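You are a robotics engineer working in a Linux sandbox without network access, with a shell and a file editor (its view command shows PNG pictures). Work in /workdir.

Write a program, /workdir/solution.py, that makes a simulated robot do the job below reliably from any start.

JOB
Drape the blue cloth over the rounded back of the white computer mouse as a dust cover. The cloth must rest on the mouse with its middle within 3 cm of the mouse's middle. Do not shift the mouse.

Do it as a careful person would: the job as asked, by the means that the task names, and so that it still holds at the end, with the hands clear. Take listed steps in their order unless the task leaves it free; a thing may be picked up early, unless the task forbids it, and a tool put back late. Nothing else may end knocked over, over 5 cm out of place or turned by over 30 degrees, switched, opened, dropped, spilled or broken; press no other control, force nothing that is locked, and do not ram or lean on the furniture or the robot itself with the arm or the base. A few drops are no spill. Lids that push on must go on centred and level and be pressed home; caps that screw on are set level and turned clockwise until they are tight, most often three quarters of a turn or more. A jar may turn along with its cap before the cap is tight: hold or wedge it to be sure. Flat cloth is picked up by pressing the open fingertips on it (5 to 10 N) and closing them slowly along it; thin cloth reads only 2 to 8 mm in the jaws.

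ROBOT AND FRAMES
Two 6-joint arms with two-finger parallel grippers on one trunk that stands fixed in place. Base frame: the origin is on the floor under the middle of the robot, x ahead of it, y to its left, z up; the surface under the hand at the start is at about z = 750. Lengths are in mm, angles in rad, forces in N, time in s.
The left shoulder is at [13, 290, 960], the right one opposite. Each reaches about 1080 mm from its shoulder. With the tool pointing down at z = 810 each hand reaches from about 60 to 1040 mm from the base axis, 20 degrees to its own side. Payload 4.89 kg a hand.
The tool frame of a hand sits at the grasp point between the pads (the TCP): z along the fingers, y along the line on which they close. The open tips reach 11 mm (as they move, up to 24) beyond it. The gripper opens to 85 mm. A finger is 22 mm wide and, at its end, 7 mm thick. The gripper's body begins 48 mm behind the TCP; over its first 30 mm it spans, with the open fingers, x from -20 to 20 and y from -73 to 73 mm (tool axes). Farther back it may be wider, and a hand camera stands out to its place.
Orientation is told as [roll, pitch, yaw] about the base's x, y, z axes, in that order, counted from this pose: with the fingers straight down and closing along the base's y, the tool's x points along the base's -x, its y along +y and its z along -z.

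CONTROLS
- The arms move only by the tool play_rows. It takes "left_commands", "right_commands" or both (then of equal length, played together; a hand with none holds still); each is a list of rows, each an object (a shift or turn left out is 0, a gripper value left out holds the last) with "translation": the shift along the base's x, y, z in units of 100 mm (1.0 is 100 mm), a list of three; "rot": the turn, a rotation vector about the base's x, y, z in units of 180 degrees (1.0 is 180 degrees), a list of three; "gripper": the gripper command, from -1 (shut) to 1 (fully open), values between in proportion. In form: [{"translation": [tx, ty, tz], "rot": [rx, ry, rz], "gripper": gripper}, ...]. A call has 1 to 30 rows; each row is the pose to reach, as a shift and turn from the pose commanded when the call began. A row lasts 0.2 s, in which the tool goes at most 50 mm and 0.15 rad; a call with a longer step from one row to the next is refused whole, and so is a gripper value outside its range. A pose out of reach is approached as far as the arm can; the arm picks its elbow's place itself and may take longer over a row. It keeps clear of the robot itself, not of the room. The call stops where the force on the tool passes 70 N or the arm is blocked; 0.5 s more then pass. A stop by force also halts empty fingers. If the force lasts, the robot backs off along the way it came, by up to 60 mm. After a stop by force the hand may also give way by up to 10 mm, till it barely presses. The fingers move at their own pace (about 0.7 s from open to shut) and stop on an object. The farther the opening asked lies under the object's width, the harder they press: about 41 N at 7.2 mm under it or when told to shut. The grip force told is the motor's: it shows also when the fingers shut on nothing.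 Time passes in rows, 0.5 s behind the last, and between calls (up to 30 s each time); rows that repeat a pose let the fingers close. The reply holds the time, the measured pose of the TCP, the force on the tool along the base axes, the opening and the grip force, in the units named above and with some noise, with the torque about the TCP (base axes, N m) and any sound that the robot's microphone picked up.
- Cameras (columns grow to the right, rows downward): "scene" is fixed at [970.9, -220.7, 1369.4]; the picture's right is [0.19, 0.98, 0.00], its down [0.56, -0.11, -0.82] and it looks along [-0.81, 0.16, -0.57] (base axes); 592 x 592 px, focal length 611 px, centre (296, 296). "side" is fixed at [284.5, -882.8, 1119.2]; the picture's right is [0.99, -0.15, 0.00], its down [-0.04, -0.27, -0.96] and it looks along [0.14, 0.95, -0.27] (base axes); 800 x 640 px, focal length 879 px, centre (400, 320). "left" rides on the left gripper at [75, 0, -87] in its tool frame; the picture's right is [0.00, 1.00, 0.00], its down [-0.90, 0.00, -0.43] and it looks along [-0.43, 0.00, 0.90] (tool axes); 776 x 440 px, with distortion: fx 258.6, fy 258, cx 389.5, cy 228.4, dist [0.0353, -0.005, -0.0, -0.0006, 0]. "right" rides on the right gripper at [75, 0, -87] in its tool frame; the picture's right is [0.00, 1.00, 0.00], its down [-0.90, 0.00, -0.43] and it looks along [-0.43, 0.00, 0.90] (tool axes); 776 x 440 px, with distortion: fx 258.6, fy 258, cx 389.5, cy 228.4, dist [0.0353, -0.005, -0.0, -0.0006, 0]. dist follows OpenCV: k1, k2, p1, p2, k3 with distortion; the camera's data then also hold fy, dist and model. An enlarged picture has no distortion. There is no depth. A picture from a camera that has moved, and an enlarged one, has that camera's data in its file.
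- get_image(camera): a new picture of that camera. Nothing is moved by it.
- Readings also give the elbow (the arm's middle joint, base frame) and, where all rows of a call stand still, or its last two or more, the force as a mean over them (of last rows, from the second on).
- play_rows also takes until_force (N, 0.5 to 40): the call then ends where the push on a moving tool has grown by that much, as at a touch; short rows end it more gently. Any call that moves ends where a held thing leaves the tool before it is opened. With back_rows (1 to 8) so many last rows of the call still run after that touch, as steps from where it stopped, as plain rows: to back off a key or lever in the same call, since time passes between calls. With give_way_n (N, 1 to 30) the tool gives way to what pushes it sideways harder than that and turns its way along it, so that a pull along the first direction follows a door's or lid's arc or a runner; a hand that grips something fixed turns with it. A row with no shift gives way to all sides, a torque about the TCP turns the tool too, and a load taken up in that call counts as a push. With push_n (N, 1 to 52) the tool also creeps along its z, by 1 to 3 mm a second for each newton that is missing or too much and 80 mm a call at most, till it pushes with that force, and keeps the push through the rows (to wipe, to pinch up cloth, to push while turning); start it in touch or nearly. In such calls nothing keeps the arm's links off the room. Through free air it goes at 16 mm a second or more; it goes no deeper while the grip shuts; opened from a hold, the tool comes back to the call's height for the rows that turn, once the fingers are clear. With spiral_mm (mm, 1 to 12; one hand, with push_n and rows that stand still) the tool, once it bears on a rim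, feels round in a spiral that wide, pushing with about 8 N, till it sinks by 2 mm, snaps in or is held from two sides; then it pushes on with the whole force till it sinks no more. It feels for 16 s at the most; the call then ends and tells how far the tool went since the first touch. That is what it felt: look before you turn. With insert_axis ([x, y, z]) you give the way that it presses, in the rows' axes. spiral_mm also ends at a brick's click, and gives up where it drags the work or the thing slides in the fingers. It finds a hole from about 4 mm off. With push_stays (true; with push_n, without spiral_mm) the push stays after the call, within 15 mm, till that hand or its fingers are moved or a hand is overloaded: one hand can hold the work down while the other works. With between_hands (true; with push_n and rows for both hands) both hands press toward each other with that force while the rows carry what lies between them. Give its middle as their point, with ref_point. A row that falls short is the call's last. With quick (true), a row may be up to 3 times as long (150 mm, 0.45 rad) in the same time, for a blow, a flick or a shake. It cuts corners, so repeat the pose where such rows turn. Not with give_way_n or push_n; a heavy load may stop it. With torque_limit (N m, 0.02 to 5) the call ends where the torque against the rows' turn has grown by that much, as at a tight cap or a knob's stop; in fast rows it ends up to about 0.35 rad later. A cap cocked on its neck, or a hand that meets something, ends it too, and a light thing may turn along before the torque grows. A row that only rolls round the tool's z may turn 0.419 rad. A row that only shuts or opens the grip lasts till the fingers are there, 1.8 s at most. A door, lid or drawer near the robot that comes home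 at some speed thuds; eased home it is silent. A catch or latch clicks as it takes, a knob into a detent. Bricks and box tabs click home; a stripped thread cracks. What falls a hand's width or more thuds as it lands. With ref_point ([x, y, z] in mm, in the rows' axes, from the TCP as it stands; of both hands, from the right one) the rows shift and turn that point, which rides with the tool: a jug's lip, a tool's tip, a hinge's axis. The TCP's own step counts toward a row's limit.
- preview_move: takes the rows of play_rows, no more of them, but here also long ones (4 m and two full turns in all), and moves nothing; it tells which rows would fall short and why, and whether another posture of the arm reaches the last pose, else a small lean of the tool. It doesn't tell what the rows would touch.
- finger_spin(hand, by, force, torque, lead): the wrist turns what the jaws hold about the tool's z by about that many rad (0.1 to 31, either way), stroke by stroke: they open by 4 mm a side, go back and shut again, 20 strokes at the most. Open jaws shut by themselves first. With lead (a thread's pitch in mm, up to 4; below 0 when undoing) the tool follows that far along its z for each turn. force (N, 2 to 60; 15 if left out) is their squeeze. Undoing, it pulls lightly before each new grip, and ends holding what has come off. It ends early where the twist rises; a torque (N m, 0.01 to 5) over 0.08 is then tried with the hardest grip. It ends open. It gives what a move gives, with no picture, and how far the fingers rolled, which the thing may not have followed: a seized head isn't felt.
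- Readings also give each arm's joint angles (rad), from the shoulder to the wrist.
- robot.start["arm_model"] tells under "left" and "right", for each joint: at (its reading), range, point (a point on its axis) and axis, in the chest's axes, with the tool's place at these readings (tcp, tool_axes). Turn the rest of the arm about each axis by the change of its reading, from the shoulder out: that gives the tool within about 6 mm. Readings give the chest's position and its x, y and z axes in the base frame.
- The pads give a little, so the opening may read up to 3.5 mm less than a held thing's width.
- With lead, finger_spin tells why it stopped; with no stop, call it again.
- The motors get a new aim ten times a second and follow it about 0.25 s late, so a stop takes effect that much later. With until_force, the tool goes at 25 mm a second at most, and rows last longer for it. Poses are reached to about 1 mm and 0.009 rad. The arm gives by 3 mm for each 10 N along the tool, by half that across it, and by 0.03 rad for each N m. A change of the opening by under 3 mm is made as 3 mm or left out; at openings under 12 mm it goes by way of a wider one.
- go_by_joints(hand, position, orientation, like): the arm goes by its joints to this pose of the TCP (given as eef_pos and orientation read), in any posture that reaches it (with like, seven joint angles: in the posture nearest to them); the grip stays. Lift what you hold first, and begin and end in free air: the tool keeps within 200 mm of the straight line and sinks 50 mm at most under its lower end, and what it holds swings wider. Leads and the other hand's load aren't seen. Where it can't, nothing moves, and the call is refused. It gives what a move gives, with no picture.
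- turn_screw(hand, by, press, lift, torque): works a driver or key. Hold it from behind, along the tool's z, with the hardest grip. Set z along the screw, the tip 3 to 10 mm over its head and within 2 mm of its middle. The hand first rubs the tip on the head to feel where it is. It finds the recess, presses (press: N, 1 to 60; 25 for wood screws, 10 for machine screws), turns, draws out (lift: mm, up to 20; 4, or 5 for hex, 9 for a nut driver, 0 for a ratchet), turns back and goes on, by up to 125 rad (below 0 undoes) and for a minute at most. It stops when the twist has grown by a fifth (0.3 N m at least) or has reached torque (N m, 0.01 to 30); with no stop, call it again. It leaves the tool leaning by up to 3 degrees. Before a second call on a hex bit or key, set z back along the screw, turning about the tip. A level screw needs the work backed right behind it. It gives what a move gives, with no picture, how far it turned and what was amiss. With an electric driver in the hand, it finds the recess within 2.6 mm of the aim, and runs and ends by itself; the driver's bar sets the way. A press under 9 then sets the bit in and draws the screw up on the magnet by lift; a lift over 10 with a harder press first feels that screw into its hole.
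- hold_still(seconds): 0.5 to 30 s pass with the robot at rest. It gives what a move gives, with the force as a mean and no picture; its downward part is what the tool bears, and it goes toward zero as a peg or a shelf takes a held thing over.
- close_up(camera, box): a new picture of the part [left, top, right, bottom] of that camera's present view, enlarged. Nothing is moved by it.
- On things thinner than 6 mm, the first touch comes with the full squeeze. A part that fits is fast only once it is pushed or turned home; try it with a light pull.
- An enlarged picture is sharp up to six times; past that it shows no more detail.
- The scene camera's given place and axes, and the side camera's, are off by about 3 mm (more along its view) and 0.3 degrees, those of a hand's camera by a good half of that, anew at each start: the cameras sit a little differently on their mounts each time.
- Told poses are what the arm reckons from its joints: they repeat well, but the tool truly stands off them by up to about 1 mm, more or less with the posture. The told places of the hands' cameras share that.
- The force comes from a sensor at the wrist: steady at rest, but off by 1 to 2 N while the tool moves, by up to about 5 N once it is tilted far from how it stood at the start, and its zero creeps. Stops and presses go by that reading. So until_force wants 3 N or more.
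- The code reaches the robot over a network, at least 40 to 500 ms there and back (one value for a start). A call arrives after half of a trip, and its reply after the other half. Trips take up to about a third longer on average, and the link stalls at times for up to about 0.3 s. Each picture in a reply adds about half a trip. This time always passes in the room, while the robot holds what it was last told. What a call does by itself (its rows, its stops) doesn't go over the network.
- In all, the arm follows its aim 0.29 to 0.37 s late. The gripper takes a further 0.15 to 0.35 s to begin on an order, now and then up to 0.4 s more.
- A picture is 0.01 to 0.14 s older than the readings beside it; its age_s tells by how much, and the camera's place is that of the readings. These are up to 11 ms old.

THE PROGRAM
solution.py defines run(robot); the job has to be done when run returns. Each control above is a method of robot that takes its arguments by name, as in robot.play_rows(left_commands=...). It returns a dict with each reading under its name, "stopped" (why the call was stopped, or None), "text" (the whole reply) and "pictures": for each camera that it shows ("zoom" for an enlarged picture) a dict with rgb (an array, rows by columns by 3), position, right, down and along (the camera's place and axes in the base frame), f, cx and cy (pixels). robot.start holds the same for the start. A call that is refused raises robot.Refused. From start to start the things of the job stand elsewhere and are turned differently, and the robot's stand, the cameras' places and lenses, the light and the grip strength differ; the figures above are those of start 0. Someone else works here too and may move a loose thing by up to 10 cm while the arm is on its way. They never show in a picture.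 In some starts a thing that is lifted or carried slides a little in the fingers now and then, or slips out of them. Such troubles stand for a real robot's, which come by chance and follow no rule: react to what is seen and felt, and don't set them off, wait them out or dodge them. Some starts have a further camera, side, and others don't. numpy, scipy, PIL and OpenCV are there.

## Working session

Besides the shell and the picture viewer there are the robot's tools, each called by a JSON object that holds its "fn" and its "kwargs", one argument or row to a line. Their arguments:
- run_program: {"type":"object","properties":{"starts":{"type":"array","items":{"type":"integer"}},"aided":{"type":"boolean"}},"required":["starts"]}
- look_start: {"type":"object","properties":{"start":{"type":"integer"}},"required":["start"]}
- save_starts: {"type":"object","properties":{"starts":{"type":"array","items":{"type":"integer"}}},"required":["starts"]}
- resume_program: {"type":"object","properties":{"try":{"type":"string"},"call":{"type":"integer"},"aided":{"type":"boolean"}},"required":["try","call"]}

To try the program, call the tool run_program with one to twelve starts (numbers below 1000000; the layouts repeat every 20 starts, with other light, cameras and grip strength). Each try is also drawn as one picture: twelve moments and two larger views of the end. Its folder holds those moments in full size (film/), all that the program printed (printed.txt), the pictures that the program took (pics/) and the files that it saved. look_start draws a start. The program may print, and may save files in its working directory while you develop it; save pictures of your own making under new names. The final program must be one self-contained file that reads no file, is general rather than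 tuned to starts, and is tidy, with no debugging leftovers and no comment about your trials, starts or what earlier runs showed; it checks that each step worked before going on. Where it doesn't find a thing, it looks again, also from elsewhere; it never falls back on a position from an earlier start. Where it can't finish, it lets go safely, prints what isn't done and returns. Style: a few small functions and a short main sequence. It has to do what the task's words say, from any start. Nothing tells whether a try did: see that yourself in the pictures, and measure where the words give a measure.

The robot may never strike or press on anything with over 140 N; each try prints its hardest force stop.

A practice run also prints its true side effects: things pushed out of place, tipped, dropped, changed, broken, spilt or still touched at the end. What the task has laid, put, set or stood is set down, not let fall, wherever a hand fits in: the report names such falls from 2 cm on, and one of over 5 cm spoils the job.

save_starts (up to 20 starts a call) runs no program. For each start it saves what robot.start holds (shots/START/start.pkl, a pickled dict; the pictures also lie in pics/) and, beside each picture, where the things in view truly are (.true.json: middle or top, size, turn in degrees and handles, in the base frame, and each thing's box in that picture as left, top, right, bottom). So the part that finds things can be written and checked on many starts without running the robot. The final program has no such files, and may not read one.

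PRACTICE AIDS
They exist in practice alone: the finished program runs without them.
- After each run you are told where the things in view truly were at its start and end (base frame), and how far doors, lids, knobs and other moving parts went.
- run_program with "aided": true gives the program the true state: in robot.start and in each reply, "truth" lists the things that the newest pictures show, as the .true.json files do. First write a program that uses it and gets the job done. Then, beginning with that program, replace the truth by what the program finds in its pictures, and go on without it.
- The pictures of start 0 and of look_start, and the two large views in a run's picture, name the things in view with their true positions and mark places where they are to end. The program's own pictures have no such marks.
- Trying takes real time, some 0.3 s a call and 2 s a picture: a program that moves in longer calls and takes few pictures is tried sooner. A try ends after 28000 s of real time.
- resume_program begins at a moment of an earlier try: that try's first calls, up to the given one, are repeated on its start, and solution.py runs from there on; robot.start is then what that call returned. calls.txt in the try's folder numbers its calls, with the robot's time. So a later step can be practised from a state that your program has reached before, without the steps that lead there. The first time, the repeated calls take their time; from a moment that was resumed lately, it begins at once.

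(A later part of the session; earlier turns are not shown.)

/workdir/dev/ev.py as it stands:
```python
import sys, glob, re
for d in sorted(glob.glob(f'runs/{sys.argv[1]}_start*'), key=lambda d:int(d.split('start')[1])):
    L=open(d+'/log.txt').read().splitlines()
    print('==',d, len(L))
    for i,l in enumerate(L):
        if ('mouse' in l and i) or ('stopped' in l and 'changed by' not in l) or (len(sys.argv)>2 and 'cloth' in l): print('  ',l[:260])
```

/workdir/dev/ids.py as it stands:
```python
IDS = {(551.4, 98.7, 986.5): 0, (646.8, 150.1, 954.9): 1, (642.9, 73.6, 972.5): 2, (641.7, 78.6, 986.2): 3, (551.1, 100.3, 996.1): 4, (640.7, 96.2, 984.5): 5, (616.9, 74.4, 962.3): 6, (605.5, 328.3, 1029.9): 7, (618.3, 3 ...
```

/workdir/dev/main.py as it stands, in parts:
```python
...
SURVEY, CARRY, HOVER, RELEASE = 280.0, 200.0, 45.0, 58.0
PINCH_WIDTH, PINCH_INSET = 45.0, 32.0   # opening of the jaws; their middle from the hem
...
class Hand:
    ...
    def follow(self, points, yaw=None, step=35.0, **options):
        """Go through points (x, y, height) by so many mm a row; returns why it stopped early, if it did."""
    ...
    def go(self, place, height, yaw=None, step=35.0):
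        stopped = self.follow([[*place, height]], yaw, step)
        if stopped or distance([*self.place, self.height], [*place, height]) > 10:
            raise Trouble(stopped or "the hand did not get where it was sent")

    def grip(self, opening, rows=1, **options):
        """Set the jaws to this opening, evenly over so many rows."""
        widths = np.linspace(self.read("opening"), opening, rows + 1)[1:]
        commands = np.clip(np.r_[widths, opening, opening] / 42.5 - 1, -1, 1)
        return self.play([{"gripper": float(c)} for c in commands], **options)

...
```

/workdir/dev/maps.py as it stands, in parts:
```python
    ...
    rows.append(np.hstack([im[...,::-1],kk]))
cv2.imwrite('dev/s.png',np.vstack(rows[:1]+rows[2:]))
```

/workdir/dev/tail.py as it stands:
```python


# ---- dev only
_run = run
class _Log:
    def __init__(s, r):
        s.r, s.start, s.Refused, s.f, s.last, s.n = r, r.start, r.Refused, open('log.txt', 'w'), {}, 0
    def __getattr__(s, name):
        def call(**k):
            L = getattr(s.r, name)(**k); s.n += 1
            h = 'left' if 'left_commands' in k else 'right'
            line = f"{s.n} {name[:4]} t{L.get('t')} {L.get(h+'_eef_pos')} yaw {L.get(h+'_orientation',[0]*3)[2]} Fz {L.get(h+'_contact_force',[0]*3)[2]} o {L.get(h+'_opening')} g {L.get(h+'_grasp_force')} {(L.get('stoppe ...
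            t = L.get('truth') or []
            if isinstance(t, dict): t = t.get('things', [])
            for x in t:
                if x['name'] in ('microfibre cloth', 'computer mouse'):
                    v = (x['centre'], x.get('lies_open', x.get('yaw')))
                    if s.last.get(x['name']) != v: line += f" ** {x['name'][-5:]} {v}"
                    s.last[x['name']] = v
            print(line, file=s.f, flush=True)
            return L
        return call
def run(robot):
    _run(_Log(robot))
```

{"fn": "run_program", "kwargs": {
  "starts": [3,5,7,9,11,12,13,14],
  "aided": true
}}

```text
start 3: the program ran to its end; ended at 57 s after 27 calls; force stops 0; side effects: none; picture: runs/008_start3/film.png
truly, at the start (base frame, mm): microfibre cloth middle [404.0, -212.0, 753.0], its own corners [[316.0, -150.0, 757.0], [342.0, -295.0, 753.0], [487.0, -272.0, 756.0], [461.0, -127.0, 753.0]], 100% lying open; computer mouse middle [350.0, 40.0, 762.0], turned -90.0 degrees; fisheye lens middle [651.0, -42.0, 835.0], turned -90.0 degrees; focus ring middle [651.0, -42.0, 824.0], turned to 60.0 degrees (shut 0.0, open 120.0); camera antenna middle [638.0, -50.0, 817.0], turned to 1.3 degrees (shut 0.0, open 90.0); door camera middle [651.0, -42.0, 792.0], turned -152.0 degrees; right arrow key middle [614.0, 176.0, 759.0], slid to -0.0 (shut 0.0, open 2.0); rear cover middle [651.0, -42.0, 768.0], turned -152.0 degrees; right shift key middle [626.0, 195.0, 759.0], slid to -0.0 (shut 0.0, open 2.0); down arrow key middle [602.0, 191.0, 759.0], slid to -0.0 (shut 0.0, open 2.0); enter key middle [645.0, 199.0, 759.0], slid to -0.0 (shut 0.0, open 2.0); up arrow key middle [610.0, 195.0, 759.0], slid to -0.0 (shut 0.0, open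 2.0); backslash key middle [665.0, 200.0, 759.0], slid to -0.0 (shut 0.0, open 2.0); plastic grass middle [785.0, 255.0, 830.0], turned -73.0 degrees; left arrow key middle [598.0, 210.0, 759.0], slid to -0.0 (shut 0.0, open 2.0); backspace key middle [681.0, 213.0, 759.0], slid to -0.0 (shut 0.0, open 2.0)
truly, at the end (base frame, mm): microfibre cloth middle [356.0, 41.0, 765.0], its own corners [[293.0, 115.0, 754.0], [287.0, -19.0, 753.0], [412.0, -38.0, 756.0], [426.0, 108.0, 753.0]], 86% lying open; computer mouse middle [350.0, 40.0, 762.0], turned -90.0 degrees; left mouse button middle [362.0, 11.0, 763.0], turned to -0.0 degrees (shut 0.0, open 2.0); right mouse button middle [338.0, 10.0, 763.0], turned to -0.0 degrees (shut 0.0, open 2.0); left control key middle [504.0, 408.0, 759.0], slid to -0.0 (shut 0.0, open 2.0); function key middle [512.0, 391.0, 759.0], slid to -0.0 (shut 0.0, open 2.0); left shift key middle [526.0, 406.0, 759.0], slid to -0.0 (shut 0.0, open 2.0); caps lock key middle [541.0, 418.0, 759.0], slid to -0.0 (shut 0.0, open 2.0); carton lid middle [515.0, 600.0, 761.0], turned -96.0 degrees; menu key middle [520.0, 374.0, 759.0], slid to -0.0 (shut 0.0, open 2.0); tab key middle [557.0, 428.0, 759.0], slid to -0.0 (shut 0.0, open 2.0); backtick key middle [572.0, 441.0, 759.0], slid to -0.0 (shut 0.0, open 2.0); letter z key middle [539.0, 378.0, 759.0], slid to -0.0 (shut 0.0, open 2.0); letter a key middle [552.0, 394.0, 759.0], slid to -0.0 (shut 0.0, open 2.0); letter q key middle [567.0, 407.0, 759.0], slid to -0.0 (shut 0.0, open 2.0); left alt key middle [529.0, 354.0, 759.0], slid to -0.0 (shut 0.0, open 2.0)
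truly, parts that move: focus ring turns from 0 (shut) to 120 (open) degrees: 60 at the start, 60 to 60 on the way, 60 at the end; camera antenna turns from 0 (shut) to 90 (open) degrees: 1.3 at the start, 1.3 to 1.3 on the way, 1.3 at the end; right arrow key slides from 0 (shut) to 2 (open) mm: -0 at the start, -0 to -0 on the way, -0 at the end; right shift key slides from 0 (shut) to 2 (open) mm: -0 at the start, -0 to -0 on the way, -0 at the end; down arrow key slides from 0 (shut) to 2 (open) mm: -0 at the start, -0 to -0 on the way, -0 at the end; enter key slides from 0 (shut) to 2 (open) mm: -0 at the start, -0 to -0 on the way, -0 at the end; up arrow key slides from 0 (shut) to 2 (open) mm: -0 at the start, -0 to -0 on the way, -0 at the end; backslash key slides from 0 (shut) to 2 (open) mm: -0 at the start, -0 to -0 on the way, -0 at the end
cloth [ 403. -214.] 21008.0 [150. 148.] mouse [351.  36.] [114.  58.]
cloth [361.  40.] 17192.0 [155. 130.] mouse [353.  41.] [114.  62.]
done

start 5: the program ran to its end; ended at 51 s after 27 calls; force stops 0; side effects: none; picture: runs/008_start5/film.png
truly, at the start (base frame, mm): microfibre cloth middle [404.0, -212.0, 753.0], its own corners [[316.0, -150.0, 757.0], [342.0, -295.0, 753.0], [487.0, -272.0, 756.0], [461.0, -127.0, 753.0]], 100% lying open; computer mouse middle [350.0, 40.0, 762.0], turned -90.0 degrees; fisheye lens middle [651.0, -42.0, 835.0], turned -90.0 degrees; focus ring middle [651.0, -42.0, 824.0], turned to 60.0 degrees (shut 0.0, open 120.0); camera antenna middle [638.0, -50.0, 817.0], turned to 1.3 degrees (shut 0.0, open 90.0); door camera middle [651.0, -42.0, 792.0], turned -152.0 degrees; right arrow key middle [614.0, 176.0, 759.0], slid to -0.0 (shut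 0.0, open 2.0); right shift key middle [626.0, 195.0, 759.0], slid to -0.0 (shut 0.0, open 2.0); down arrow key middle [602.0, 191.0, 759.0], slid to -0.0 (shut 0.0, open 2.0); enter key middle [645.0, 198.0, 759.0], slid to -0.0 (shut 0.0, open 2.0); up arrow key middle [610.0, 195.0, 759.0], slid to -0.0 (shut 0.0, open 2.0); backslash key middle [666.0, 200.0, 759.0], slid to -0.0 (shut 0.0, open 2.0); plastic grass middle [785.0, 255.0, 830.0], turned -73.0 degrees; left arrow key middle [598.0, 210.0, 759.0], slid to -0.0 (shut 0.0, open 2.0); close-bracket key middle [657.0, 217.0, 759.0], slid to -0.0 (shut 0.0, open 2.0); backspace key middle [681.0, 213.0, 759.0], slid to -0.0 (shut 0.0, open 2.0)
truly, at the end (base frame, mm): microfibre cloth middle [348.0, 37.0, 766.0], its own corners [[280.0, 113.0, 754.0], [285.0, -24.0, 753.0], [375.0, -25.0, 753.0], [421.0, 101.0, 753.0]], 85% lying open; computer mouse middle [350.0, 40.0, 762.0], turned -90.0 degrees; left mouse button middle [362.0, 10.0, 763.0], turned to -0.0 degrees (shut 0.0, open 2.0); scroll wheel middle [350.0, 4.0, 764.0], turned to 0.0 degrees (shut 0.0, open 360.0); right mouse button middle [338.0, 10.0, 763.0], turned to -0.0 degrees (shut 0.0, open 2.0); left control key middle [504.0, 408.0, 759.0], slid to -0.0 (shut 0.0, open 2.0); function key middle [512.0, 391.0, 759.0], slid to -0.0 (shut 0.0, open 2.0); left shift key middle [526.0, 405.0, 759.0], slid to -0.0 (shut 0.0, open 2.0); caps lock key middle [541.0, 418.0, 759.0], slid to -0.0 (shut 0.0, open 2.0); carton lid middle [515.0, 600.0, 761.0], turned -96.0 degrees; menu key middle [520.0, 374.0, 759.0], slid to -0.0 (shut 0.0, open 2.0); tab key middle [557.0, 428.0, 759.0], slid to -0.0 (shut 0.0, open 2.0); letter z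 key middle [539.0, 377.0, 759.0], slid to -0.0 (shut 0.0, open 2.0); backtick key middle [572.0, 441.0, 759.0], slid to -0.0 (shut 0.0, open 2.0); letter a key middle [552.0, 394.0, 759.0], slid to -0.0 (shut 0.0, open 2.0); letter q key middle [568.0, 407.0, 759.0], slid to -0.0 (shut 0.0, open 2.0)
truly, parts that move: focus ring turns from 0 (shut) to 120 (open) degrees: 60 at the start, 60 to 60 on the way, 60 at the end; camera antenna turns from 0 (shut) to 90 (open) degrees: 1.3 at the start, 1.3 to 1.3 on the way, 1.3 at the end; right arrow key slides from 0 (shut) to 2 (open) mm: -0 at the start, -0 to -0 on the way, -0 at the end; right shift key slides from 0 (shut) to 2 (open) mm: -0 at the start, -0 to -0 on the way, -0 at the end; down arrow key slides from 0 (shut) to 2 (open) mm: -0 at the start, -0 to -0 on the way, -0 at the end; enter key slides from 0 (shut) to 2 (open) mm: -0 at the start, -0 to -0 on the way, -0 at the end; up arrow key slides from 0 (shut) to 2 (open) mm: -0 at the start, -0 to -0 on the way, -0 at the end; backslash key slides from 0 (shut) to 2 (open) mm: -0 at the start, -0 to -0 on the way, -0 at the end
cloth [ 404. -212.] 21312.0 [150. 150.] mouse [351.  41.] [114.  60.]
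cloth [352.  40.] 17120.0 [158. 132.] mouse [350.  40.] [112.  62.]
done

start 7: the program ran to its end; ended at 53 s after 29 calls; force stops 0; side effects: none; picture: runs/008_start7/film.png
truly, at the start (base frame, mm): microfibre cloth middle [404.0, -112.0, 753.0], its own corners [[316.0, -50.0, 757.0], [342.0, -195.0, 753.0], [487.0, -172.0, 756.0], [461.0, -27.0, 753.0]], 100% lying open; computer mouse middle [350.0, 140.0, 762.0], turned -90.0 degrees; plastic grass middle [785.0, 355.0, 830.0], turned -73.0 degrees; usb charger middle [680.0, -77.0, 782.0], turned -163.0 degrees; slash key middle [613.0, 323.0, 759.0], slid to -0.0 (shut 0.0, open 2.0); full-stop key middle [605.0, 340.0, 759.0], slid to -0.0 (shut 0.0, open 2.0); right control key middle [590.0, 327.0, 759.0], slid to -0.0 (shut 0.0, open 2.0); left arrow key middle [598.0, 310.0, 759.0], slid to -0.0 (shut 0.0, open 2.0); semicolon key middle [626.0, 339.0, 759.0], slid to -0.0 (shut 0.0, open 2.0); quote key middle [634.0, 322.0, 759.0], slid to -0.0 (shut 0.0, open 2.0); comma key middle [597.0, 357.0, 759.0], slid to -0.0 (shut 0.0, open 2.0); letter l key middle [618.0, 357.0, 759.0], slid to -0.0 (shut 0.0, open 2.0); right alt key middle [580.0, 347.0, 759.0], slid to -0.0 (shut 0.0, open 2.0); up arrow key middle [610.0, 295.0, 759.0], slid to -0.0 (shut 0.0, open 2.0); down arrow key middle [602.0, 291.0, 759.0], slid to -0.0 (shut 0.0, open 2.0); right shift key middle [626.0, 295.0, 759.0], slid to -0.0 (shut 0.0, open 2.0)
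truly, at the end (base frame, mm): microfibre cloth middle [354.0, 137.0, 763.0], its own corners [[285.0, 211.0, 755.0], [280.0, 81.0, 753.0], [414.0, 58.0, 755.0], [424.0, 205.0, 753.0]], 89% lying open; computer mouse middle [350.0, 140.0, 762.0], turned -90.0 degrees; left mouse button middle [362.0, 110.0, 763.0], turned to -0.0 degrees (shut 0.0, open 2.0); scroll wheel middle [350.0, 104.0, 764.0], turned to 0.0 degrees (shut 0.0, open 360.0); right mouse button middle [338.0, 110.0, 763.0], turned to -0.0 degrees (shut 0.0, open 2.0); left control key middle [504.0, 508.0, 759.0], slid to -0.0 (shut 0.0, open 2.0); function key middle [512.0, 491.0, 759.0], slid to -0.0 (shut 0.0, open 2.0); menu key middle [520.0, 474.0, 759.0], slid to -0.0 (shut 0.0, open 2.0); left shift key middle [526.0, 505.0, 759.0], slid to -0.0 (shut 0.0, open 2.0); left alt key middle [529.0, 454.0, 759.0], slid to -0.0 (shut 0.0, open 2.0); letter z key middle [539.0, 477.0, 759.0], slid to -0.0 (shut 0.0, open 2.0); caps lock key middle [541.0, 518.0, 759.0], slid to -0.0 (shut 0.0, open 2.0); letter x key middle [548.0, 460.0, 759.0], slid to -0.0 (shut 0.0, open 2.0); letter a key middle [552.0, 494.0, 759.0], slid to -0.0 (shut 0.0, open 2.0); letter c key middle [556.0, 443.0, 759.0], slid to -0.0 (shut 0.0, open 2.0); letter s key middle [561.0, 477.0, 759.0], slid to -0.0 (shut 0.0, open 2.0)
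truly, parts that move: slash key slides from 0 (shut) to 2 (open) mm: -0 at the start, -0 to -0 on the way, -0 at the end; full-stop key slides from 0 (shut) to 2 (open) mm: -0 at the start, -0 to -0 on the way, -0 at the end; right control key slides from 0 (shut) to 2 (open) mm: -0 at the start, -0 to -0 on the way, -0 at the end; left arrow key slides from 0 (shut) to 2 (open) mm: -0 at the start, -0 to -0 on the way, -0 at the end; semicolon key slides from 0 (shut) to 2 (open) mm: -0 at the start, -0 to -0 on the way, -0 at the end; quote key slides from 0 (shut) to 2 (open) mm: -0 at the start, -0 to -0 on the way, -0 at the end; comma key slides from 0 (shut) to 2 (open) mm: -0 at the start, -0 to -0 on the way, -0 at the end; letter l key slides from 0 (shut) to 2 (open) mm: -0 at the start, -0 to -0 on the way, -0 at the end
cloth [ 401. -113.] 21040.0 [150. 149.] mouse [348. 138.] [114.  60.]
cloth [354. 137.] 18224.0 [149. 139.] mouse [349. 139.] [114.  62.]
done

start 9: the program ran to its end; ended at 53 s after 27 calls; force stops 0; side effects: none; picture: runs/008_start9/film.png
truly, at the start (base frame, mm): microfibre cloth middle [404.0, -212.0, 753.0], its own corners [[316.0, -150.0, 757.0], [342.0, -295.0, 753.0], [487.0, -272.0, 756.0], [461.0, -127.0, 753.0]], 100% lying open; computer mouse middle [350.0, 40.0, 762.0], turned -90.0 degrees; fisheye lens middle [651.0, -42.0, 835.0], turned -90.0 degrees; focus ring middle [651.0, -42.0, 824.0], turned to 60.0 degrees (shut 0.0, open 120.0); camera antenna middle [638.0, -50.0, 817.0], turned to 1.3 degrees (shut 0.0, open 90.0); door camera middle [651.0, -42.0, 792.0], turned -152.0 degrees; rear cover middle [651.0, -42.0, 768.0], turned -152.0 degrees; right arrow key middle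 [614.0, 176.0, 759.0], slid to -0.0 (shut 0.0, open 2.0); down arrow key middle [602.0, 191.0, 759.0], slid to -0.0 (shut 0.0, open 2.0); right shift key middle [626.0, 195.0, 759.0], slid to -0.0 (shut 0.0, open 2.0); up arrow key middle [610.0, 195.0, 759.0], slid to -0.0 (shut 0.0, open 2.0); enter key middle [645.0, 199.0, 759.0], slid to -0.0 (shut 0.0, open 2.0); big usb plug middle [653.0, -83.0, 754.0], turned -19.0 degrees; backslash key middle [665.0, 200.0, 759.0], slid to -0.0 (shut 0.0, open 2.0); left arrow key middle [598.0, 210.0, 759.0], slid to -0.0 (shut 0.0, open 2.0); close-bracket key middle [657.0, 217.0, 759.0], slid to -0.0 (shut 0.0, open 2.0)
truly, at the end (base frame, mm): microfibre cloth middle [348.0, 37.0, 763.0], its own corners [[282.0, 116.0, 755.0], [273.0, -29.0, 753.0], [383.0, -22.0, 752.0], [419.0, 103.0, 753.0]], 94% lying open; computer mouse middle [350.0, 40.0, 762.0], turned -90.0 degrees; left mouse button middle [362.0, 11.0, 763.0], turned to -0.0 degrees (shut 0.0, open 2.0); scroll wheel middle [350.0, 4.0, 764.0], turned to -0.0 degrees (shut 0.0, open 360.0); right mouse button middle [338.0, 10.0, 763.0], turned to -0.0 degrees (shut 0.0, open 2.0); left control key middle [504.0, 408.0, 759.0], slid to -0.0 (shut 0.0, open 2.0); function key middle [512.0, 391.0, 759.0], slid to -0.0 (shut 0.0, open 2.0); left shift key middle [526.0, 406.0, 759.0], slid to -0.0 (shut 0.0, open 2.0); caps lock key middle [541.0, 418.0, 759.0], slid to -0.0 (shut 0.0, open 2.0); carton lid middle [515.0, 600.0, 761.0], turned -96.0 degrees; menu key middle [520.0, 374.0, 759.0], slid to -0.0 (shut 0.0, open 2.0); tab key middle [557.0, 428.0, 759.0], slid to -0.0 (shut 0.0, open 2.0); letter z key middle [539.0, 378.0, 759.0], slid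 to -0.0 (shut 0.0, open 2.0); backtick key middle [572.0, 441.0, 759.0], slid to -0.0 (shut 0.0, open 2.0); letter a key middle [552.0, 394.0, 759.0], slid to -0.0 (shut 0.0, open 2.0); letter q key middle [567.0, 407.0, 759.0], slid to -0.0 (shut 0.0, open 2.0)
truly, parts that move: focus ring turns from 0 (shut) to 120 (open) degrees: 60 at the start, 60 to 60 on the way, 60 at the end; camera antenna turns from 0 (shut) to 90 (open) degrees: 1.3 at the start, 1.3 to 1.3 on the way, 1.3 at the end; right arrow key slides from 0 (shut) to 2 (open) mm: -0 at the start, -0 to -0 on the way, -0 at the end; down arrow key slides from 0 (shut) to 2 (open) mm: -0 at the start, -0 to -0 on the way, -0 at the end; right shift key slides from 0 (shut) to 2 (open) mm: -0 at the start, -0 to -0 on the way, -0 at the end; up arrow key slides from 0 (shut) to 2 (open) mm: -0 at the start, -0 to -0 on the way, -0 at the end; enter key slides from 0 (shut) to 2 (open) mm: -0 at the start, -0 to -0 on the way, -0 at the end; backslash key slides from 0 (shut) to 2 (open) mm: -0 at the start, -0 to -0 on the way, -0 at the end
cloth [ 402. -212.] 21528.0 [152. 151.] mouse [347.  41.] [116.  60.]
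cloth [345.  37.] 19664.0 [157. 143.] mouse [347.  38.] [112.  60.]
done

start 11: the program ran to its end; ended at 57 s after 27 calls; force stops 0; side effects: none; picture: runs/008_start11/film.png
truly, at the start (base frame, mm): microfibre cloth middle [404.0, -212.0, 753.0], its own corners [[316.0, -150.0, 757.0], [342.0, -295.0, 753.0], [487.0, -272.0, 756.0], [461.0, -127.0, 753.0]], 100% lying open; computer mouse middle [350.0, 40.0, 762.0], turned -90.0 degrees; power bank button middle [576.0, -584.0, 773.0], slid to -0.0 (shut 0.0, open 2.0); power bank middle [571.0, -556.0, 761.0], turned -20.0 degrees; fisheye lens middle [651.0, -42.0, 835.0], turned -90.0 degrees; right arrow key middle [614.0, 176.0, 759.0], slid to -0.0 (shut 0.0, open 2.0); down arrow key middle [602.0, 191.0, 759.0], slid to -0.0 (shut 0.0, open 2.0); up arrow key middle [610.0, 195.0, 759.0], slid to -0.0 (shut 0.0, open 2.0); left arrow key middle [598.0, 210.0, 759.0], slid to -0.0 (shut 0.0, open 2.0); focus ring middle [651.0, -42.0, 824.0], turned to 60.0 degrees (shut 0.0, open 120.0); right shift key middle [626.0, 195.0, 759.0], slid to -0.0 (shut 0.0, open 2.0); right control key middle [590.0, 227.0, 759.0], slid to -0.0 (shut 0.0, open 2.0); slash key middle [613.0, 223.0, 759.0], slid to -0.0 (shut 0.0, open 2.0); camera antenna middle [638.0, -50.0, 817.0], turned to 1.3 degrees (shut 0.0, open 90.0); enter key middle [645.0, 198.0, 759.0], slid to -0.0 (shut 0.0, open 2.0); right alt key middle [580.0, 247.0, 759.0], slid to -0.0 (shut 0.0, open 2.0)
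truly, at the end (base frame, mm): microfibre cloth middle [336.0, 41.0, 769.0], its own corners [[288.0, 116.0, 753.0], [288.0, -28.0, 753.0], [399.0, -32.0, 754.0], [399.0, 107.0, 753.0]], 75% lying open; computer mouse middle [350.0, 40.0, 762.0], turned -90.0 degrees; left mouse button middle [362.0, 10.0, 763.0], turned to -0.0 degrees (shut 0.0, open 2.0); right mouse button middle [338.0, 10.0, 763.0], turned to -0.0 degrees (shut 0.0, open 2.0); left control key middle [504.0, 408.0, 759.0], slid to -0.0 (shut 0.0, open 2.0); function key middle [512.0, 391.0, 759.0], slid to -0.0 (shut 0.0, open 2.0); left shift key middle [526.0, 405.0, 759.0], slid to -0.0 (shut 0.0, open 2.0); caps lock key middle [541.0, 418.0, 759.0], slid to -0.0 (shut 0.0, open 2.0); carton lid middle [515.0, 600.0, 761.0], turned -96.0 degrees; menu key middle [520.0, 374.0, 759.0], slid to -0.0 (shut 0.0, open 2.0); tab key middle [557.0, 428.0, 759.0], slid to -0.0 (shut 0.0, open 2.0); letter z key middle [539.0, 377.0, 759.0], slid to -0.0 (shut 0.0, open 2.0); backtick key middle [572.0, 441.0, 759.0], slid to -0.0 (shut 0.0, open 2.0); letter a key middle [552.0, 394.0, 759.0], slid to -0.0 (shut 0.0, open 2.0); letter q key middle [568.0, 407.0, 759.0], slid to -0.0 (shut 0.0, open 2.0); left alt key middle [529.0, 354.0, 759.0], slid to -0.0 (shut 0.0, open 2.0)
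truly, parts that move: power bank button slides from 0 (shut) to 2 (open) mm: -0 at the start, -0 to -0 on the way, -0 at the end; right arrow key slides from 0 (shut) to 2 (open) mm: -0 at the start, -0 to -0 on the way, -0 at the end; down arrow key slides from 0 (shut) to 2 (open) mm: -0 at the start, -0 to -0 on the way, -0 at the end; up arrow key slides from 0 (shut) to 2 (open) mm: -0 at the start, -0 to -0 on the way, -0 at the end; left arrow key slides from 0 (shut) to 2 (open) mm: -0 at the start, -0 to -0 on the way, -0 at the end; focus ring turns from 0 (shut) to 120 (open) degrees: 60 at the start, 60 to 60 on the way, 60 at the end; right shift key slides from 0 (shut) to 2 (open) mm: -0 at the start, -0 to -0 on the way, -0 at the end; right control key slides from 0 (shut) to 2 (open) mm: -0 at the start, -0 to -0 on the way, -0 at the end
cloth [ 405. -213.] 21700.0 [152. 151.] mouse [351.  41.] [114.  58.]
cloth [343.  39.] 16064.0 [159. 122.] mouse [348.  42.] [112.  60.]
done

start 12: the program ran to its end; ended at 57 s after 27 calls; force stops 0; side effects: none; picture: runs/008_start12/film.png
truly, at the start (base frame, mm): microfibre cloth middle [404.0, -212.0, 753.0], its own corners [[316.0, -150.0, 757.0], [342.0, -295.0, 753.0], [487.0, -272.0, 756.0], [461.0, -127.0, 753.0]], 100% lying open; computer mouse middle [350.0, 40.0, 762.0], turned -90.0 degrees; caution sign middle [798.0, -394.0, 810.0], turned -136.0 degrees; power bank button middle [576.0, -584.0, 773.0], slid to -0.0 (shut 0.0, open 2.0); power bank middle [571.0, -556.0, 761.0], turned -20.0 degrees; back leaf middle [819.0, -415.0, 810.0], turned to 28.0 degrees (shut 0.0, open 28.0); down arrow key middle [602.0, 191.0, 759.0], slid to -0.0 (shut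 0.0, open 2.0); right arrow key middle [614.0, 176.0, 759.0], slid to -0.0 (shut 0.0, open 2.0); fisheye lens middle [651.0, -42.0, 835.0], turned -90.0 degrees; up arrow key middle [610.0, 195.0, 759.0], slid to -0.0 (shut 0.0, open 2.0); left arrow key middle [598.0, 210.0, 759.0], slid to -0.0 (shut 0.0, open 2.0); right shift key middle [626.0, 195.0, 759.0], slid to -0.0 (shut 0.0, open 2.0); right control key middle [590.0, 227.0, 759.0], slid to -0.0 (shut 0.0, open 2.0); focus ring middle [651.0, -42.0, 824.0], turned to 60.0 degrees (shut 0.0, open 120.0); slash key middle [613.0, 223.0, 759.0], slid to -0.0 (shut 0.0, open 2.0); right alt key middle [580.0, 247.0, 759.0], slid to -0.0 (shut 0.0, open 2.0)
truly, at the end (base frame, mm): microfibre cloth middle [356.0, 40.0, 769.0], its own corners [[298.0, 120.0, 754.0], [283.0, -17.0, 753.0], [391.0, -24.0, 752.0], [407.0, 103.0, 753.0]], 77% lying open; computer mouse middle [350.0, 40.0, 762.0], turned -90.0 degrees; left mouse button middle [362.0, 10.0, 763.0], turned to -0.0 degrees (shut 0.0, open 2.0); right mouse button middle [338.0, 10.0, 763.0], turned to -0.0 degrees (shut 0.0, open 2.0); left control key middle [504.0, 408.0, 759.0], slid to -0.0 (shut 0.0, open 2.0); function key middle [512.0, 391.0, 759.0], slid to -0.0 (shut 0.0, open 2.0); left shift key middle [526.0, 405.0, 759.0], slid to -0.0 (shut 0.0, open 2.0); caps lock key middle [541.0, 418.0, 759.0], slid to -0.0 (shut 0.0, open 2.0); carton lid middle [515.0, 600.0, 761.0], turned -96.0 degrees; menu key middle [520.0, 374.0, 759.0], slid to -0.0 (shut 0.0, open 2.0); tab key middle [557.0, 428.0, 759.0], slid to -0.0 (shut 0.0, open 2.0); letter z key middle [539.0, 377.0, 759.0], slid to -0.0 (shut 0.0, open 2.0); backtick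 key middle [572.0, 441.0, 759.0], slid to -0.0 (shut 0.0, open 2.0); letter a key middle [552.0, 394.0, 759.0], slid to -0.0 (shut 0.0, open 2.0); letter q key middle [568.0, 407.0, 759.0], slid to -0.0 (shut 0.0, open 2.0); left alt key middle [529.0, 354.0, 759.0], slid to -0.0 (shut 0.0, open 2.0)
truly, parts that move: power bank button slides from 0 (shut) to 2 (open) mm: -0 at the start, -0 to -0 on the way, -0 at the end; back leaf turns from 0 (shut) to 28 (open) degrees: 28 at the start, 28 to 28 on the way, 28 at the end; down arrow key slides from 0 (shut) to 2 (open) mm: -0 at the start, -0 to -0 on the way, -0 at the end; right arrow key slides from 0 (shut) to 2 (open) mm: -0 at the start, -0 to -0 on the way, -0 at the end; up arrow key slides from 0 (shut) to 2 (open) mm: -0 at the start, -0 to -0 on the way, -0 at the end; left arrow key slides from 0 (shut) to 2 (open) mm: -0 at the start, -0 to -0 on the way, -0 at the end; right shift key slides from 0 (shut) to 2 (open) mm: -0 at the start, -0 to -0 on the way, -0 at the end; right control key slides from 0 (shut) to 2 (open) mm: -0 at the start, -0 to -0 on the way, -0 at the end
cloth [ 404. -213.] 21512.0 [152. 150.] mouse [349.  39.] [114.  60.]
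cloth [353.  38.] 16364.0 [152. 124.] mouse [351.  41.] [114.  62.]
done

start 13: the program ran to its end; ended at 60 s after 27 calls; force stops 0; side effects: none; picture: runs/008_start13/film.png
truly, at the start (base frame, mm): microfibre cloth middle [404.0, -212.0, 753.0], its own corners [[316.0, -150.0, 757.0], [342.0, -295.0, 753.0], [487.0, -272.0, 756.0], [461.0, -127.0, 753.0]], 100% lying open; computer mouse middle [350.0, 40.0, 762.0], turned -90.0 degrees; fisheye lens middle [651.0, -42.0, 835.0], turned -90.0 degrees; focus ring middle [651.0, -42.0, 824.0], turned to 60.0 degrees (shut 0.0, open 120.0); camera antenna middle [638.0, -50.0, 817.0], turned to 1.3 degrees (shut 0.0, open 90.0); door camera middle [651.0, -42.0, 792.0], turned -152.0 degrees; right arrow key middle [614.0, 176.0, 759.0], slid to -0.0 (shut 0.0, open 2.0); caution sign middle [798.0, -394.0, 810.0], turned -136.0 degrees; down arrow key middle [602.0, 191.0, 759.0], slid to -0.0 (shut 0.0, open 2.0); up arrow key middle [610.0, 195.0, 759.0], slid to -0.0 (shut 0.0, open 2.0); rear cover middle [651.0, -42.0, 768.0], turned -152.0 degrees; right shift key middle [626.0, 195.0, 759.0], slid to -0.0 (shut 0.0, open 2.0); left arrow key middle [598.0, 210.0, 759.0], slid to -0.0 (shut 0.0, open 2.0); enter key middle [645.0, 198.0, 759.0], slid to -0.0 (shut 0.0, open 2.0); right control key middle [590.0, 227.0, 759.0], slid to -0.0 (shut 0.0, open 2.0); back leaf middle [819.0, -415.0, 810.0], turned to 28.0 degrees (shut 0.0, open 28.0)
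truly, at the end (base frame, mm): microfibre cloth middle [352.0, 41.0, 767.0], its own corners [[288.0, 116.0, 754.0], [288.0, -19.0, 753.0], [380.0, -19.0, 752.0], [424.0, 106.0, 753.0]], 80% lying open; computer mouse middle [350.0, 40.0, 762.0], turned -90.0 degrees; left mouse button middle [362.0, 10.0, 763.0], turned to -0.0 degrees (shut 0.0, open 2.0); right mouse button middle [338.0, 10.0, 763.0], turned to -0.0 degrees (shut 0.0, open 2.0); left control key middle [504.0, 408.0, 759.0], slid to -0.0 (shut 0.0, open 2.0); function key middle [512.0, 391.0, 759.0], slid to -0.0 (shut 0.0, open 2.0); left shift key middle [526.0, 405.0, 759.0], slid to -0.0 (shut 0.0, open 2.0); caps lock key middle [541.0, 418.0, 759.0], slid to -0.0 (shut 0.0, open 2.0); carton lid middle [515.0, 600.0, 761.0], turned -96.0 degrees; menu key middle [520.0, 374.0, 759.0], slid to -0.0 (shut 0.0, open 2.0); tab key middle [557.0, 428.0, 759.0], slid to -0.0 (shut 0.0, open 2.0); backtick key middle [572.0, 441.0, 759.0], slid to -0.0 (shut 0.0, open 2.0); letter z key middle [539.0, 377.0, 759.0], slid to -0.0 (shut 0.0, open 2.0); letter a key middle [552.0, 394.0, 759.0], slid to -0.0 (shut 0.0, open 2.0); letter q key middle [568.0, 407.0, 759.0], slid to -0.0 (shut 0.0, open 2.0); left alt key middle [529.0, 354.0, 759.0], slid to -0.0 (shut 0.0, open 2.0)
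truly, parts that move: focus ring turns from 0 (shut) to 120 (open) degrees: 60 at the start, 60 to 60 on the way, 60 at the end; camera antenna turns from 0 (shut) to 90 (open) degrees: 1.3 at the start, 1.3 to 1.3 on the way, 1.3 at the end; right arrow key slides from 0 (shut) to 2 (open) mm: -0 at the start, -0 to -0 on the way, -0 at the end; down arrow key slides from 0 (shut) to 2 (open) mm: -0 at the start, -0 to -0 on the way, -0 at the end; up arrow key slides from 0 (shut) to 2 (open) mm: -0 at the start, -0 to -0 on the way, -0 at the end; right shift key slides from 0 (shut) to 2 (open) mm: -0 at the start, -0 to -0 on the way, -0 at the end; left arrow key slides from 0 (shut) to 2 (open) mm: -0 at the start, -0 to -0 on the way, -0 at the end; enter key slides from 0 (shut) to 2 (open) mm: -0 at the start, -0 to -0 on the way, -0 at the end
cloth [ 405. -212.] 21256.0 [150. 150.] mouse [352.  40.] [114.  60.]
cloth [359.  42.] 16372.0 [162. 128.] mouse [351.  42.] [112.  62.]
done

start 14: the program ran to its end; ended at 56 s after 27 calls; force stops 0; side effects: none; picture: runs/008_start14/film.png
truly, at the start (base frame, mm): microfibre cloth middle [404.0, -212.0, 753.0], its own corners [[316.0, -150.0, 757.0], [342.0, -295.0, 753.0], [487.0, -272.0, 756.0], [461.0, -127.0, 753.0]], 100% lying open; computer mouse middle [350.0, 40.0, 762.0], turned -90.0 degrees; fisheye lens middle [651.0, -42.0, 835.0], turned -90.0 degrees; focus ring middle [651.0, -42.0, 824.0], turned to 60.0 degrees (shut 0.0, open 120.0); camera antenna middle [638.0, -50.0, 817.0], turned to 1.3 degrees (shut 0.0, open 90.0); right arrow key middle [614.0, 176.0, 759.0], slid to -0.0 (shut 0.0, open 2.0); door camera middle [651.0, -42.0, 792.0], turned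 -152.0 degrees; down arrow key middle [602.0, 191.0, 759.0], slid to -0.0 (shut 0.0, open 2.0); up arrow key middle [610.0, 195.0, 759.0], slid to -0.0 (shut 0.0, open 2.0); left arrow key middle [598.0, 210.0, 759.0], slid to -0.0 (shut 0.0, open 2.0); right shift key middle [626.0, 195.0, 759.0], slid to -0.0 (shut 0.0, open 2.0); right control key middle [590.0, 227.0, 759.0], slid to -0.0 (shut 0.0, open 2.0); enter key middle [645.0, 198.0, 759.0], slid to -0.0 (shut 0.0, open 2.0); slash key middle [613.0, 223.0, 759.0], slid to -0.0 (shut 0.0, open 2.0); quote key middle [634.0, 222.0, 759.0], slid to -0.0 (shut 0.0, open 2.0); full-stop key middle [605.0, 240.0, 759.0], slid to -0.0 (shut 0.0, open 2.0)
truly, at the end (base frame, mm): microfibre cloth middle [346.0, 37.0, 764.0], its own corners [[274.0, 110.0, 755.0], [273.0, -23.0, 753.0], [409.0, -40.0, 754.0], [414.0, 106.0, 753.0]], 91% lying open; computer mouse middle [350.0, 40.0, 762.0], turned -90.0 degrees; left mouse button middle [362.0, 10.0, 763.0], turned to -0.0 degrees (shut 0.0, open 2.0); right mouse button middle [338.0, 10.0, 763.0], turned to -0.0 degrees (shut 0.0, open 2.0); left control key middle [504.0, 408.0, 759.0], slid to -0.0 (shut 0.0, open 2.0); function key middle [512.0, 391.0, 759.0], slid to -0.0 (shut 0.0, open 2.0); left shift key middle [526.0, 405.0, 759.0], slid to -0.0 (shut 0.0, open 2.0); caps lock key middle [541.0, 418.0, 759.0], slid to -0.0 (shut 0.0, open 2.0); carton lid middle [515.0, 600.0, 761.0], turned -96.0 degrees; menu key middle [520.0, 374.0, 759.0], slid to -0.0 (shut 0.0, open 2.0); tab key middle [557.0, 428.0, 759.0], slid to -0.0 (shut 0.0, open 2.0); letter z key middle [539.0, 377.0, 759.0], slid to -0.0 (shut 0.0, open 2.0); backtick key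 middle [572.0, 441.0, 759.0], slid to -0.0 (shut 0.0, open 2.0); letter a key middle [552.0, 394.0, 759.0], slid to -0.0 (shut 0.0, open 2.0); letter q key middle [568.0, 407.0, 759.0], slid to -0.0 (shut 0.0, open 2.0); left alt key middle [529.0, 354.0, 759.0], slid to -0.0 (shut 0.0, open 2.0)
truly, parts that move: focus ring turns from 0 (shut) to 120 (open) degrees: 60 at the start, 60 to 60 on the way, 60 at the end; camera antenna turns from 0 (shut) to 90 (open) degrees: 1.3 at the start, 1.3 to 1.3 on the way, 1.3 at the end; right arrow key slides from 0 (shut) to 2 (open) mm: -0 at the start, -0 to -0 on the way, -0 at the end; down arrow key slides from 0 (shut) to 2 (open) mm: -0 at the start, -0 to -0 on the way, -0 at the end; up arrow key slides from 0 (shut) to 2 (open) mm: -0 at the start, -0 to -0 on the way, -0 at the end; left arrow key slides from 0 (shut) to 2 (open) mm: -0 at the start, -0 to -0 on the way, -0 at the end; right shift key slides from 0 (shut) to 2 (open) mm: -0 at the start, -0 to -0 on the way, -0 at the end; right control key slides from 0 (shut) to 2 (open) mm: -0 at the start, -0 to -0 on the way, -0 at the end
cloth [ 403. -211.] 21912.0 [153. 152.] mouse [347.  44.] [114.  60.]
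cloth [347.  38.] 19408.0 [150. 144.] mouse [344.  38.] [112.  60.]
done
```

```bash
cd /workdir; python3 dev/ev.py 008
```

```text
== runs/008_start3 27
== runs/008_start5 27
== runs/008_start7 29
== runs/008_start9 27
== runs/008_start11 27
== runs/008_start12 27
== runs/008_start13 27
== runs/008_start14 27
```

```bash
cd /workdir; cat > dev/crop.py <<'E'
# crop.py run idx,idx.. : centre crops of the hand pictures with these indices, one row per index
import sys, glob, cv2, numpy as np
rows=[]
ds=sorted(glob.glob(f'runs/{sys.argv[1]}_start*'), key=lambda d:int(d.split('start')[1]))
for i in map(int,sys.argv[2].split(',')):
    r=[]
    for d in ds:
        f=sorted(glob.glob(d+'/pics/*_right.png'))[i]; im=cv2.imread(f)
        im=cv2.resize(im[60:220,310:470],(240,240),interpolation=cv2.INTER_CUBIC) if i==-1 else cv2.resize(im[40:340,260:600],(240,212),interpolation=cv2.INTER_AREA)
        cv2.putText(im,d.split('start')[1],(4,16),0,.5,(0,255,255),1); r.append(im)
    rows.append(np.hstack(r))
cv2.imwrite('dev/s.png',np.vstack(rows))
E
python3 dev/crop.py 008 -2,-1; for s in 3 5 11 12; do echo == $s; sed -n '18,25p' runs/008_start$s/log.txt | grep -v get_ | cut -c1-150; done
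```

```text
== 3
18 play t33.4 [363.6, -219.9, 777.9] yaw 1.722 Fz 6.7 o 7.2 g 16.7  ** cloth ([391.0, -214.0, 757.0], 0.86)
19 play t36.6 [406.4, -213.4, 947.1] yaw 1.723 Fz -0.3 o 6.4 g 14.4  ** cloth ([402.0, -211.0, 890.0], 0.23)
20 play t39.8 [531.2, 36.1, 949.9] yaw 1.571 Fz 0.0 o 6.4 g 14.0  ** cloth ([528.0, 39.0, 892.0], 0.23)
22 play t45.7 [343.5, 40.6, 823.9] yaw 1.571 Fz -0.2 o 6.4 g 14.4  ** cloth ([360.0, 43.0, 778.0], 0.62)
23 play t46.9 [331.8, 41.0, 808.2] yaw 1.571 Fz 0.4 o 6.4 g 14.4  ** cloth ([356.0, 42.0, 770.0], 0.72)
24 play t50.3 [331.7, 41.0, 808.2] yaw 1.571 Fz 0.3 o 45.6 g 0.0  ** cloth ([356.0, 41.0, 765.0], 0.86)
25 play t52.8 [331.3, 40.6, 950.0] yaw 1.571 Fz -0.7 o 45.6 g 0.1 
== 5
18 play t27.7 [362.8, -218.8, 778.0] yaw 1.731 Fz 6.5 o 6.1 g 22.4  ** cloth ([390.0, -215.0, 756.0], 0.84)
19 play t30.8 [406.2, -211.5, 948.1] yaw 1.731 Fz -0.3 o 5.7 g 21.0  ** cloth ([404.0, -212.0, 891.0], 0.24)
20 play t33.9 [530.9, 41.1, 949.8] yaw 1.575 Fz -0.4 o 5.7 g 21.2  ** cloth ([528.0, 41.0, 893.0], 0.24)
22 play t39.7 [344.7, 39.9, 831.2] yaw 1.569 Fz 0.7 o 5.7 g 20.9  ** cloth ([361.0, 37.0, 785.0], 0.57)
23 play t41.0 [327.5, 39.2, 808.1] yaw 1.569 Fz 0.1 o 5.7 g 21.1  ** cloth ([353.0, 37.0, 773.0], 0.69)
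24 play t44.5 [327.6, 39.2, 808.2] yaw 1.571 Fz 0.3 o 45.6 g 0.2  ** cloth ([348.0, 37.0, 766.0], 0.85)
25 play t46.9 [327.2, 39.1, 949.7] yaw 1.571 Fz -0.4 o 45.6 g 0.0 
== 11
18 play t34.9 [363.9, -218.8, 778.3] yaw 1.722 Fz 7.3 o 8.3 g 12.1  ** cloth ([392.0, -214.0, 756.0], 0.86)
19 play t38.1 [406.8, -212.4, 948.6] yaw 1.722 Fz -0.1 o 7.9 g 10.6  ** cloth ([407.0, -215.0, 888.0], 0.22)
20 play t41.2 [531.6, 41.6, 949.8] yaw 1.576 Fz -0.2 o 7.9 g 10.7  ** cloth ([533.0, 40.0, 889.0], 0.24)
22 play t47.1 [342.0, 41.2, 831.3] yaw 1.576 Fz 0.0 o 7.9 g 10.6  ** cloth ([355.0, 40.0, 785.0], 0.49)
23 play t48.5 [324.2, 41.7, 807.7] yaw 1.576 Fz 0.4 o 7.9 g 10.6  ** cloth ([345.0, 41.0, 773.0], 0.63)
24 play t51.1 [324.2, 41.7, 807.7] yaw 1.578 Fz 0.0 o 45.4 g 0.1  ** cloth ([338.0, 41.0, 769.0], 0.72)
25 play t53.4 [324.3, 41.5, 950.3] yaw 1.576 Fz 0.1 o 45.4 g 0.1  ** cloth ([336.0, 41.0, 769.0], 0.75)
== 12
18 play t34.6 [363.4, -219.7, 777.7] yaw 1.723 Fz 7.4 o 8.4 g 12.3  ** cloth ([392.0, -214.0, 756.0], 0.87)
19 play t37.9 [405.9, -212.9, 948.3] yaw 1.723 Fz -0.4 o 8.0 g 10.8  ** cloth ([405.0, -213.0, 889.0], 0.22)
20 play t41.1 [529.7, 38.8, 949.4] yaw 1.573 Fz 0.0 o 8.0 g 10.0  ** cloth ([529.0, 40.0, 889.0], 0.24)
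22 play t47.1 [340.4, 41.0, 824.3] yaw 1.573 Fz 0.3 o 8.0 g 10.7  ** cloth ([363.0, 38.0, 783.0], 0.55)
23 play t48.3 [328.2, 40.3, 808.7] yaw 1.573 Fz 0.1 o 8.0 g 10.4  ** cloth ([355.0, 38.0, 776.0], 0.62)
24 play t50.7 [327.8, 41.3, 808.8] yaw 1.573 Fz 0.0 o 45.2 g 0.1  ** cloth ([356.0, 40.0, 769.0], 0.77)
25 play t53.2 [327.5, 40.9, 950.0] yaw 1.573 Fz -0.1 o 45.2 g 0.1 
```

View /workdir/dev/s.png

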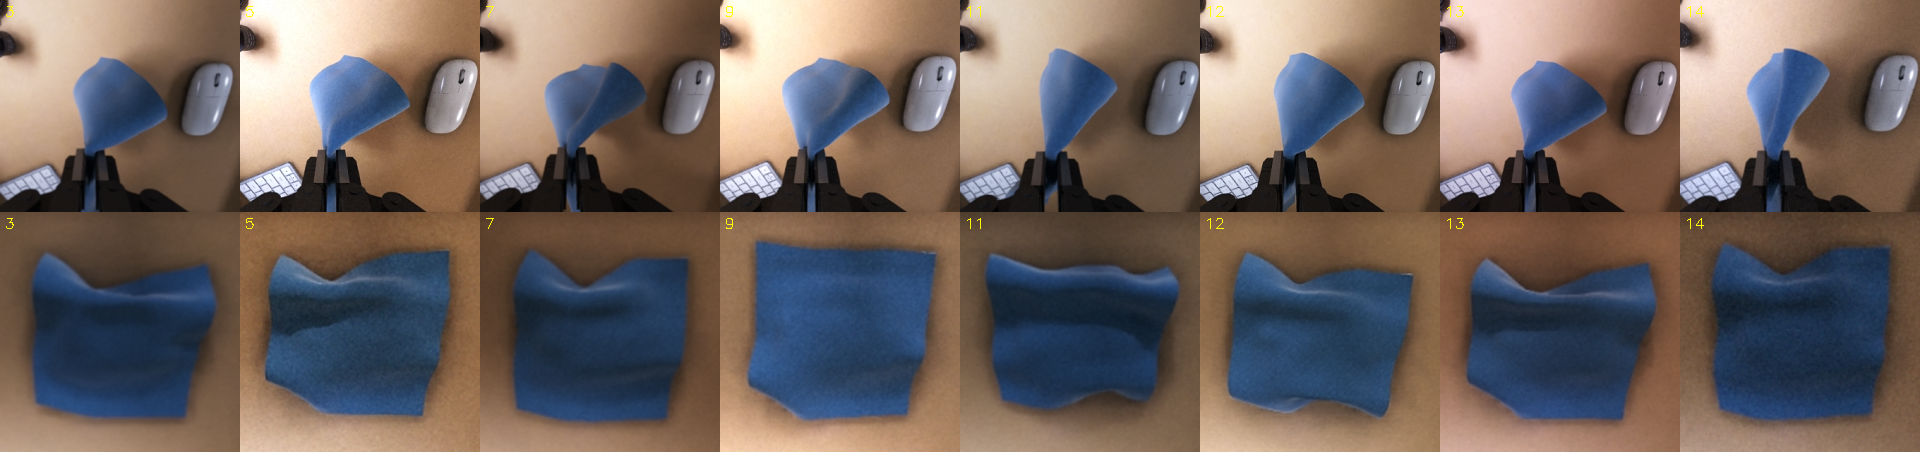

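```bash
cd /workdir; cp dev/main.py dev/main_v1.py; cat > dev/var.py <<'E'

_lay = lay
def lay(hand, goal, forward, reach):
    course = VAR['course'](reach)
    stopped = hand.follow([[*(goal + s * forward), height] for s, height in course], step=10)
    hand.robot.get_image(camera='side')
    hand.grip(PINCH_WIDTH, rows=5)
    hand.go(hand.place, CARRY, step=20)
_run0 = run
def run(robot):
    global VAR, PINCH_WIDTH, PINCH_INSET
    sid = IDS[tuple(robot.start['left_eef_pos'])]
    A = lambda r: [(-170,165), (-115,125), (-65,102), (0,90), (r-8, 88), (r-19, 58)]
    B = lambda r: [(-170,165), (-115,125), (-65,102), (0,92), (r, 90), (r-20, 56)]
    C = lambda r: [(-170,165), (-115,125), (-65,100), (-20,80), (r-17, 62)]
    VAR = dict(course={11:A, 12:A, 13:B, 3:B, 5:C, 14:C, 2:A, 4:A}[sid])
    if sid in (5, 14, 2, 4): PINCH_WIDTH, PINCH_INSET = 40., 25.
    _run0(robot)
E
cat dev/ids.py dev/main.py dev/var.py dev/tail.py > solution.py; python3 -c "import solution"
```

```text
(no output)
```

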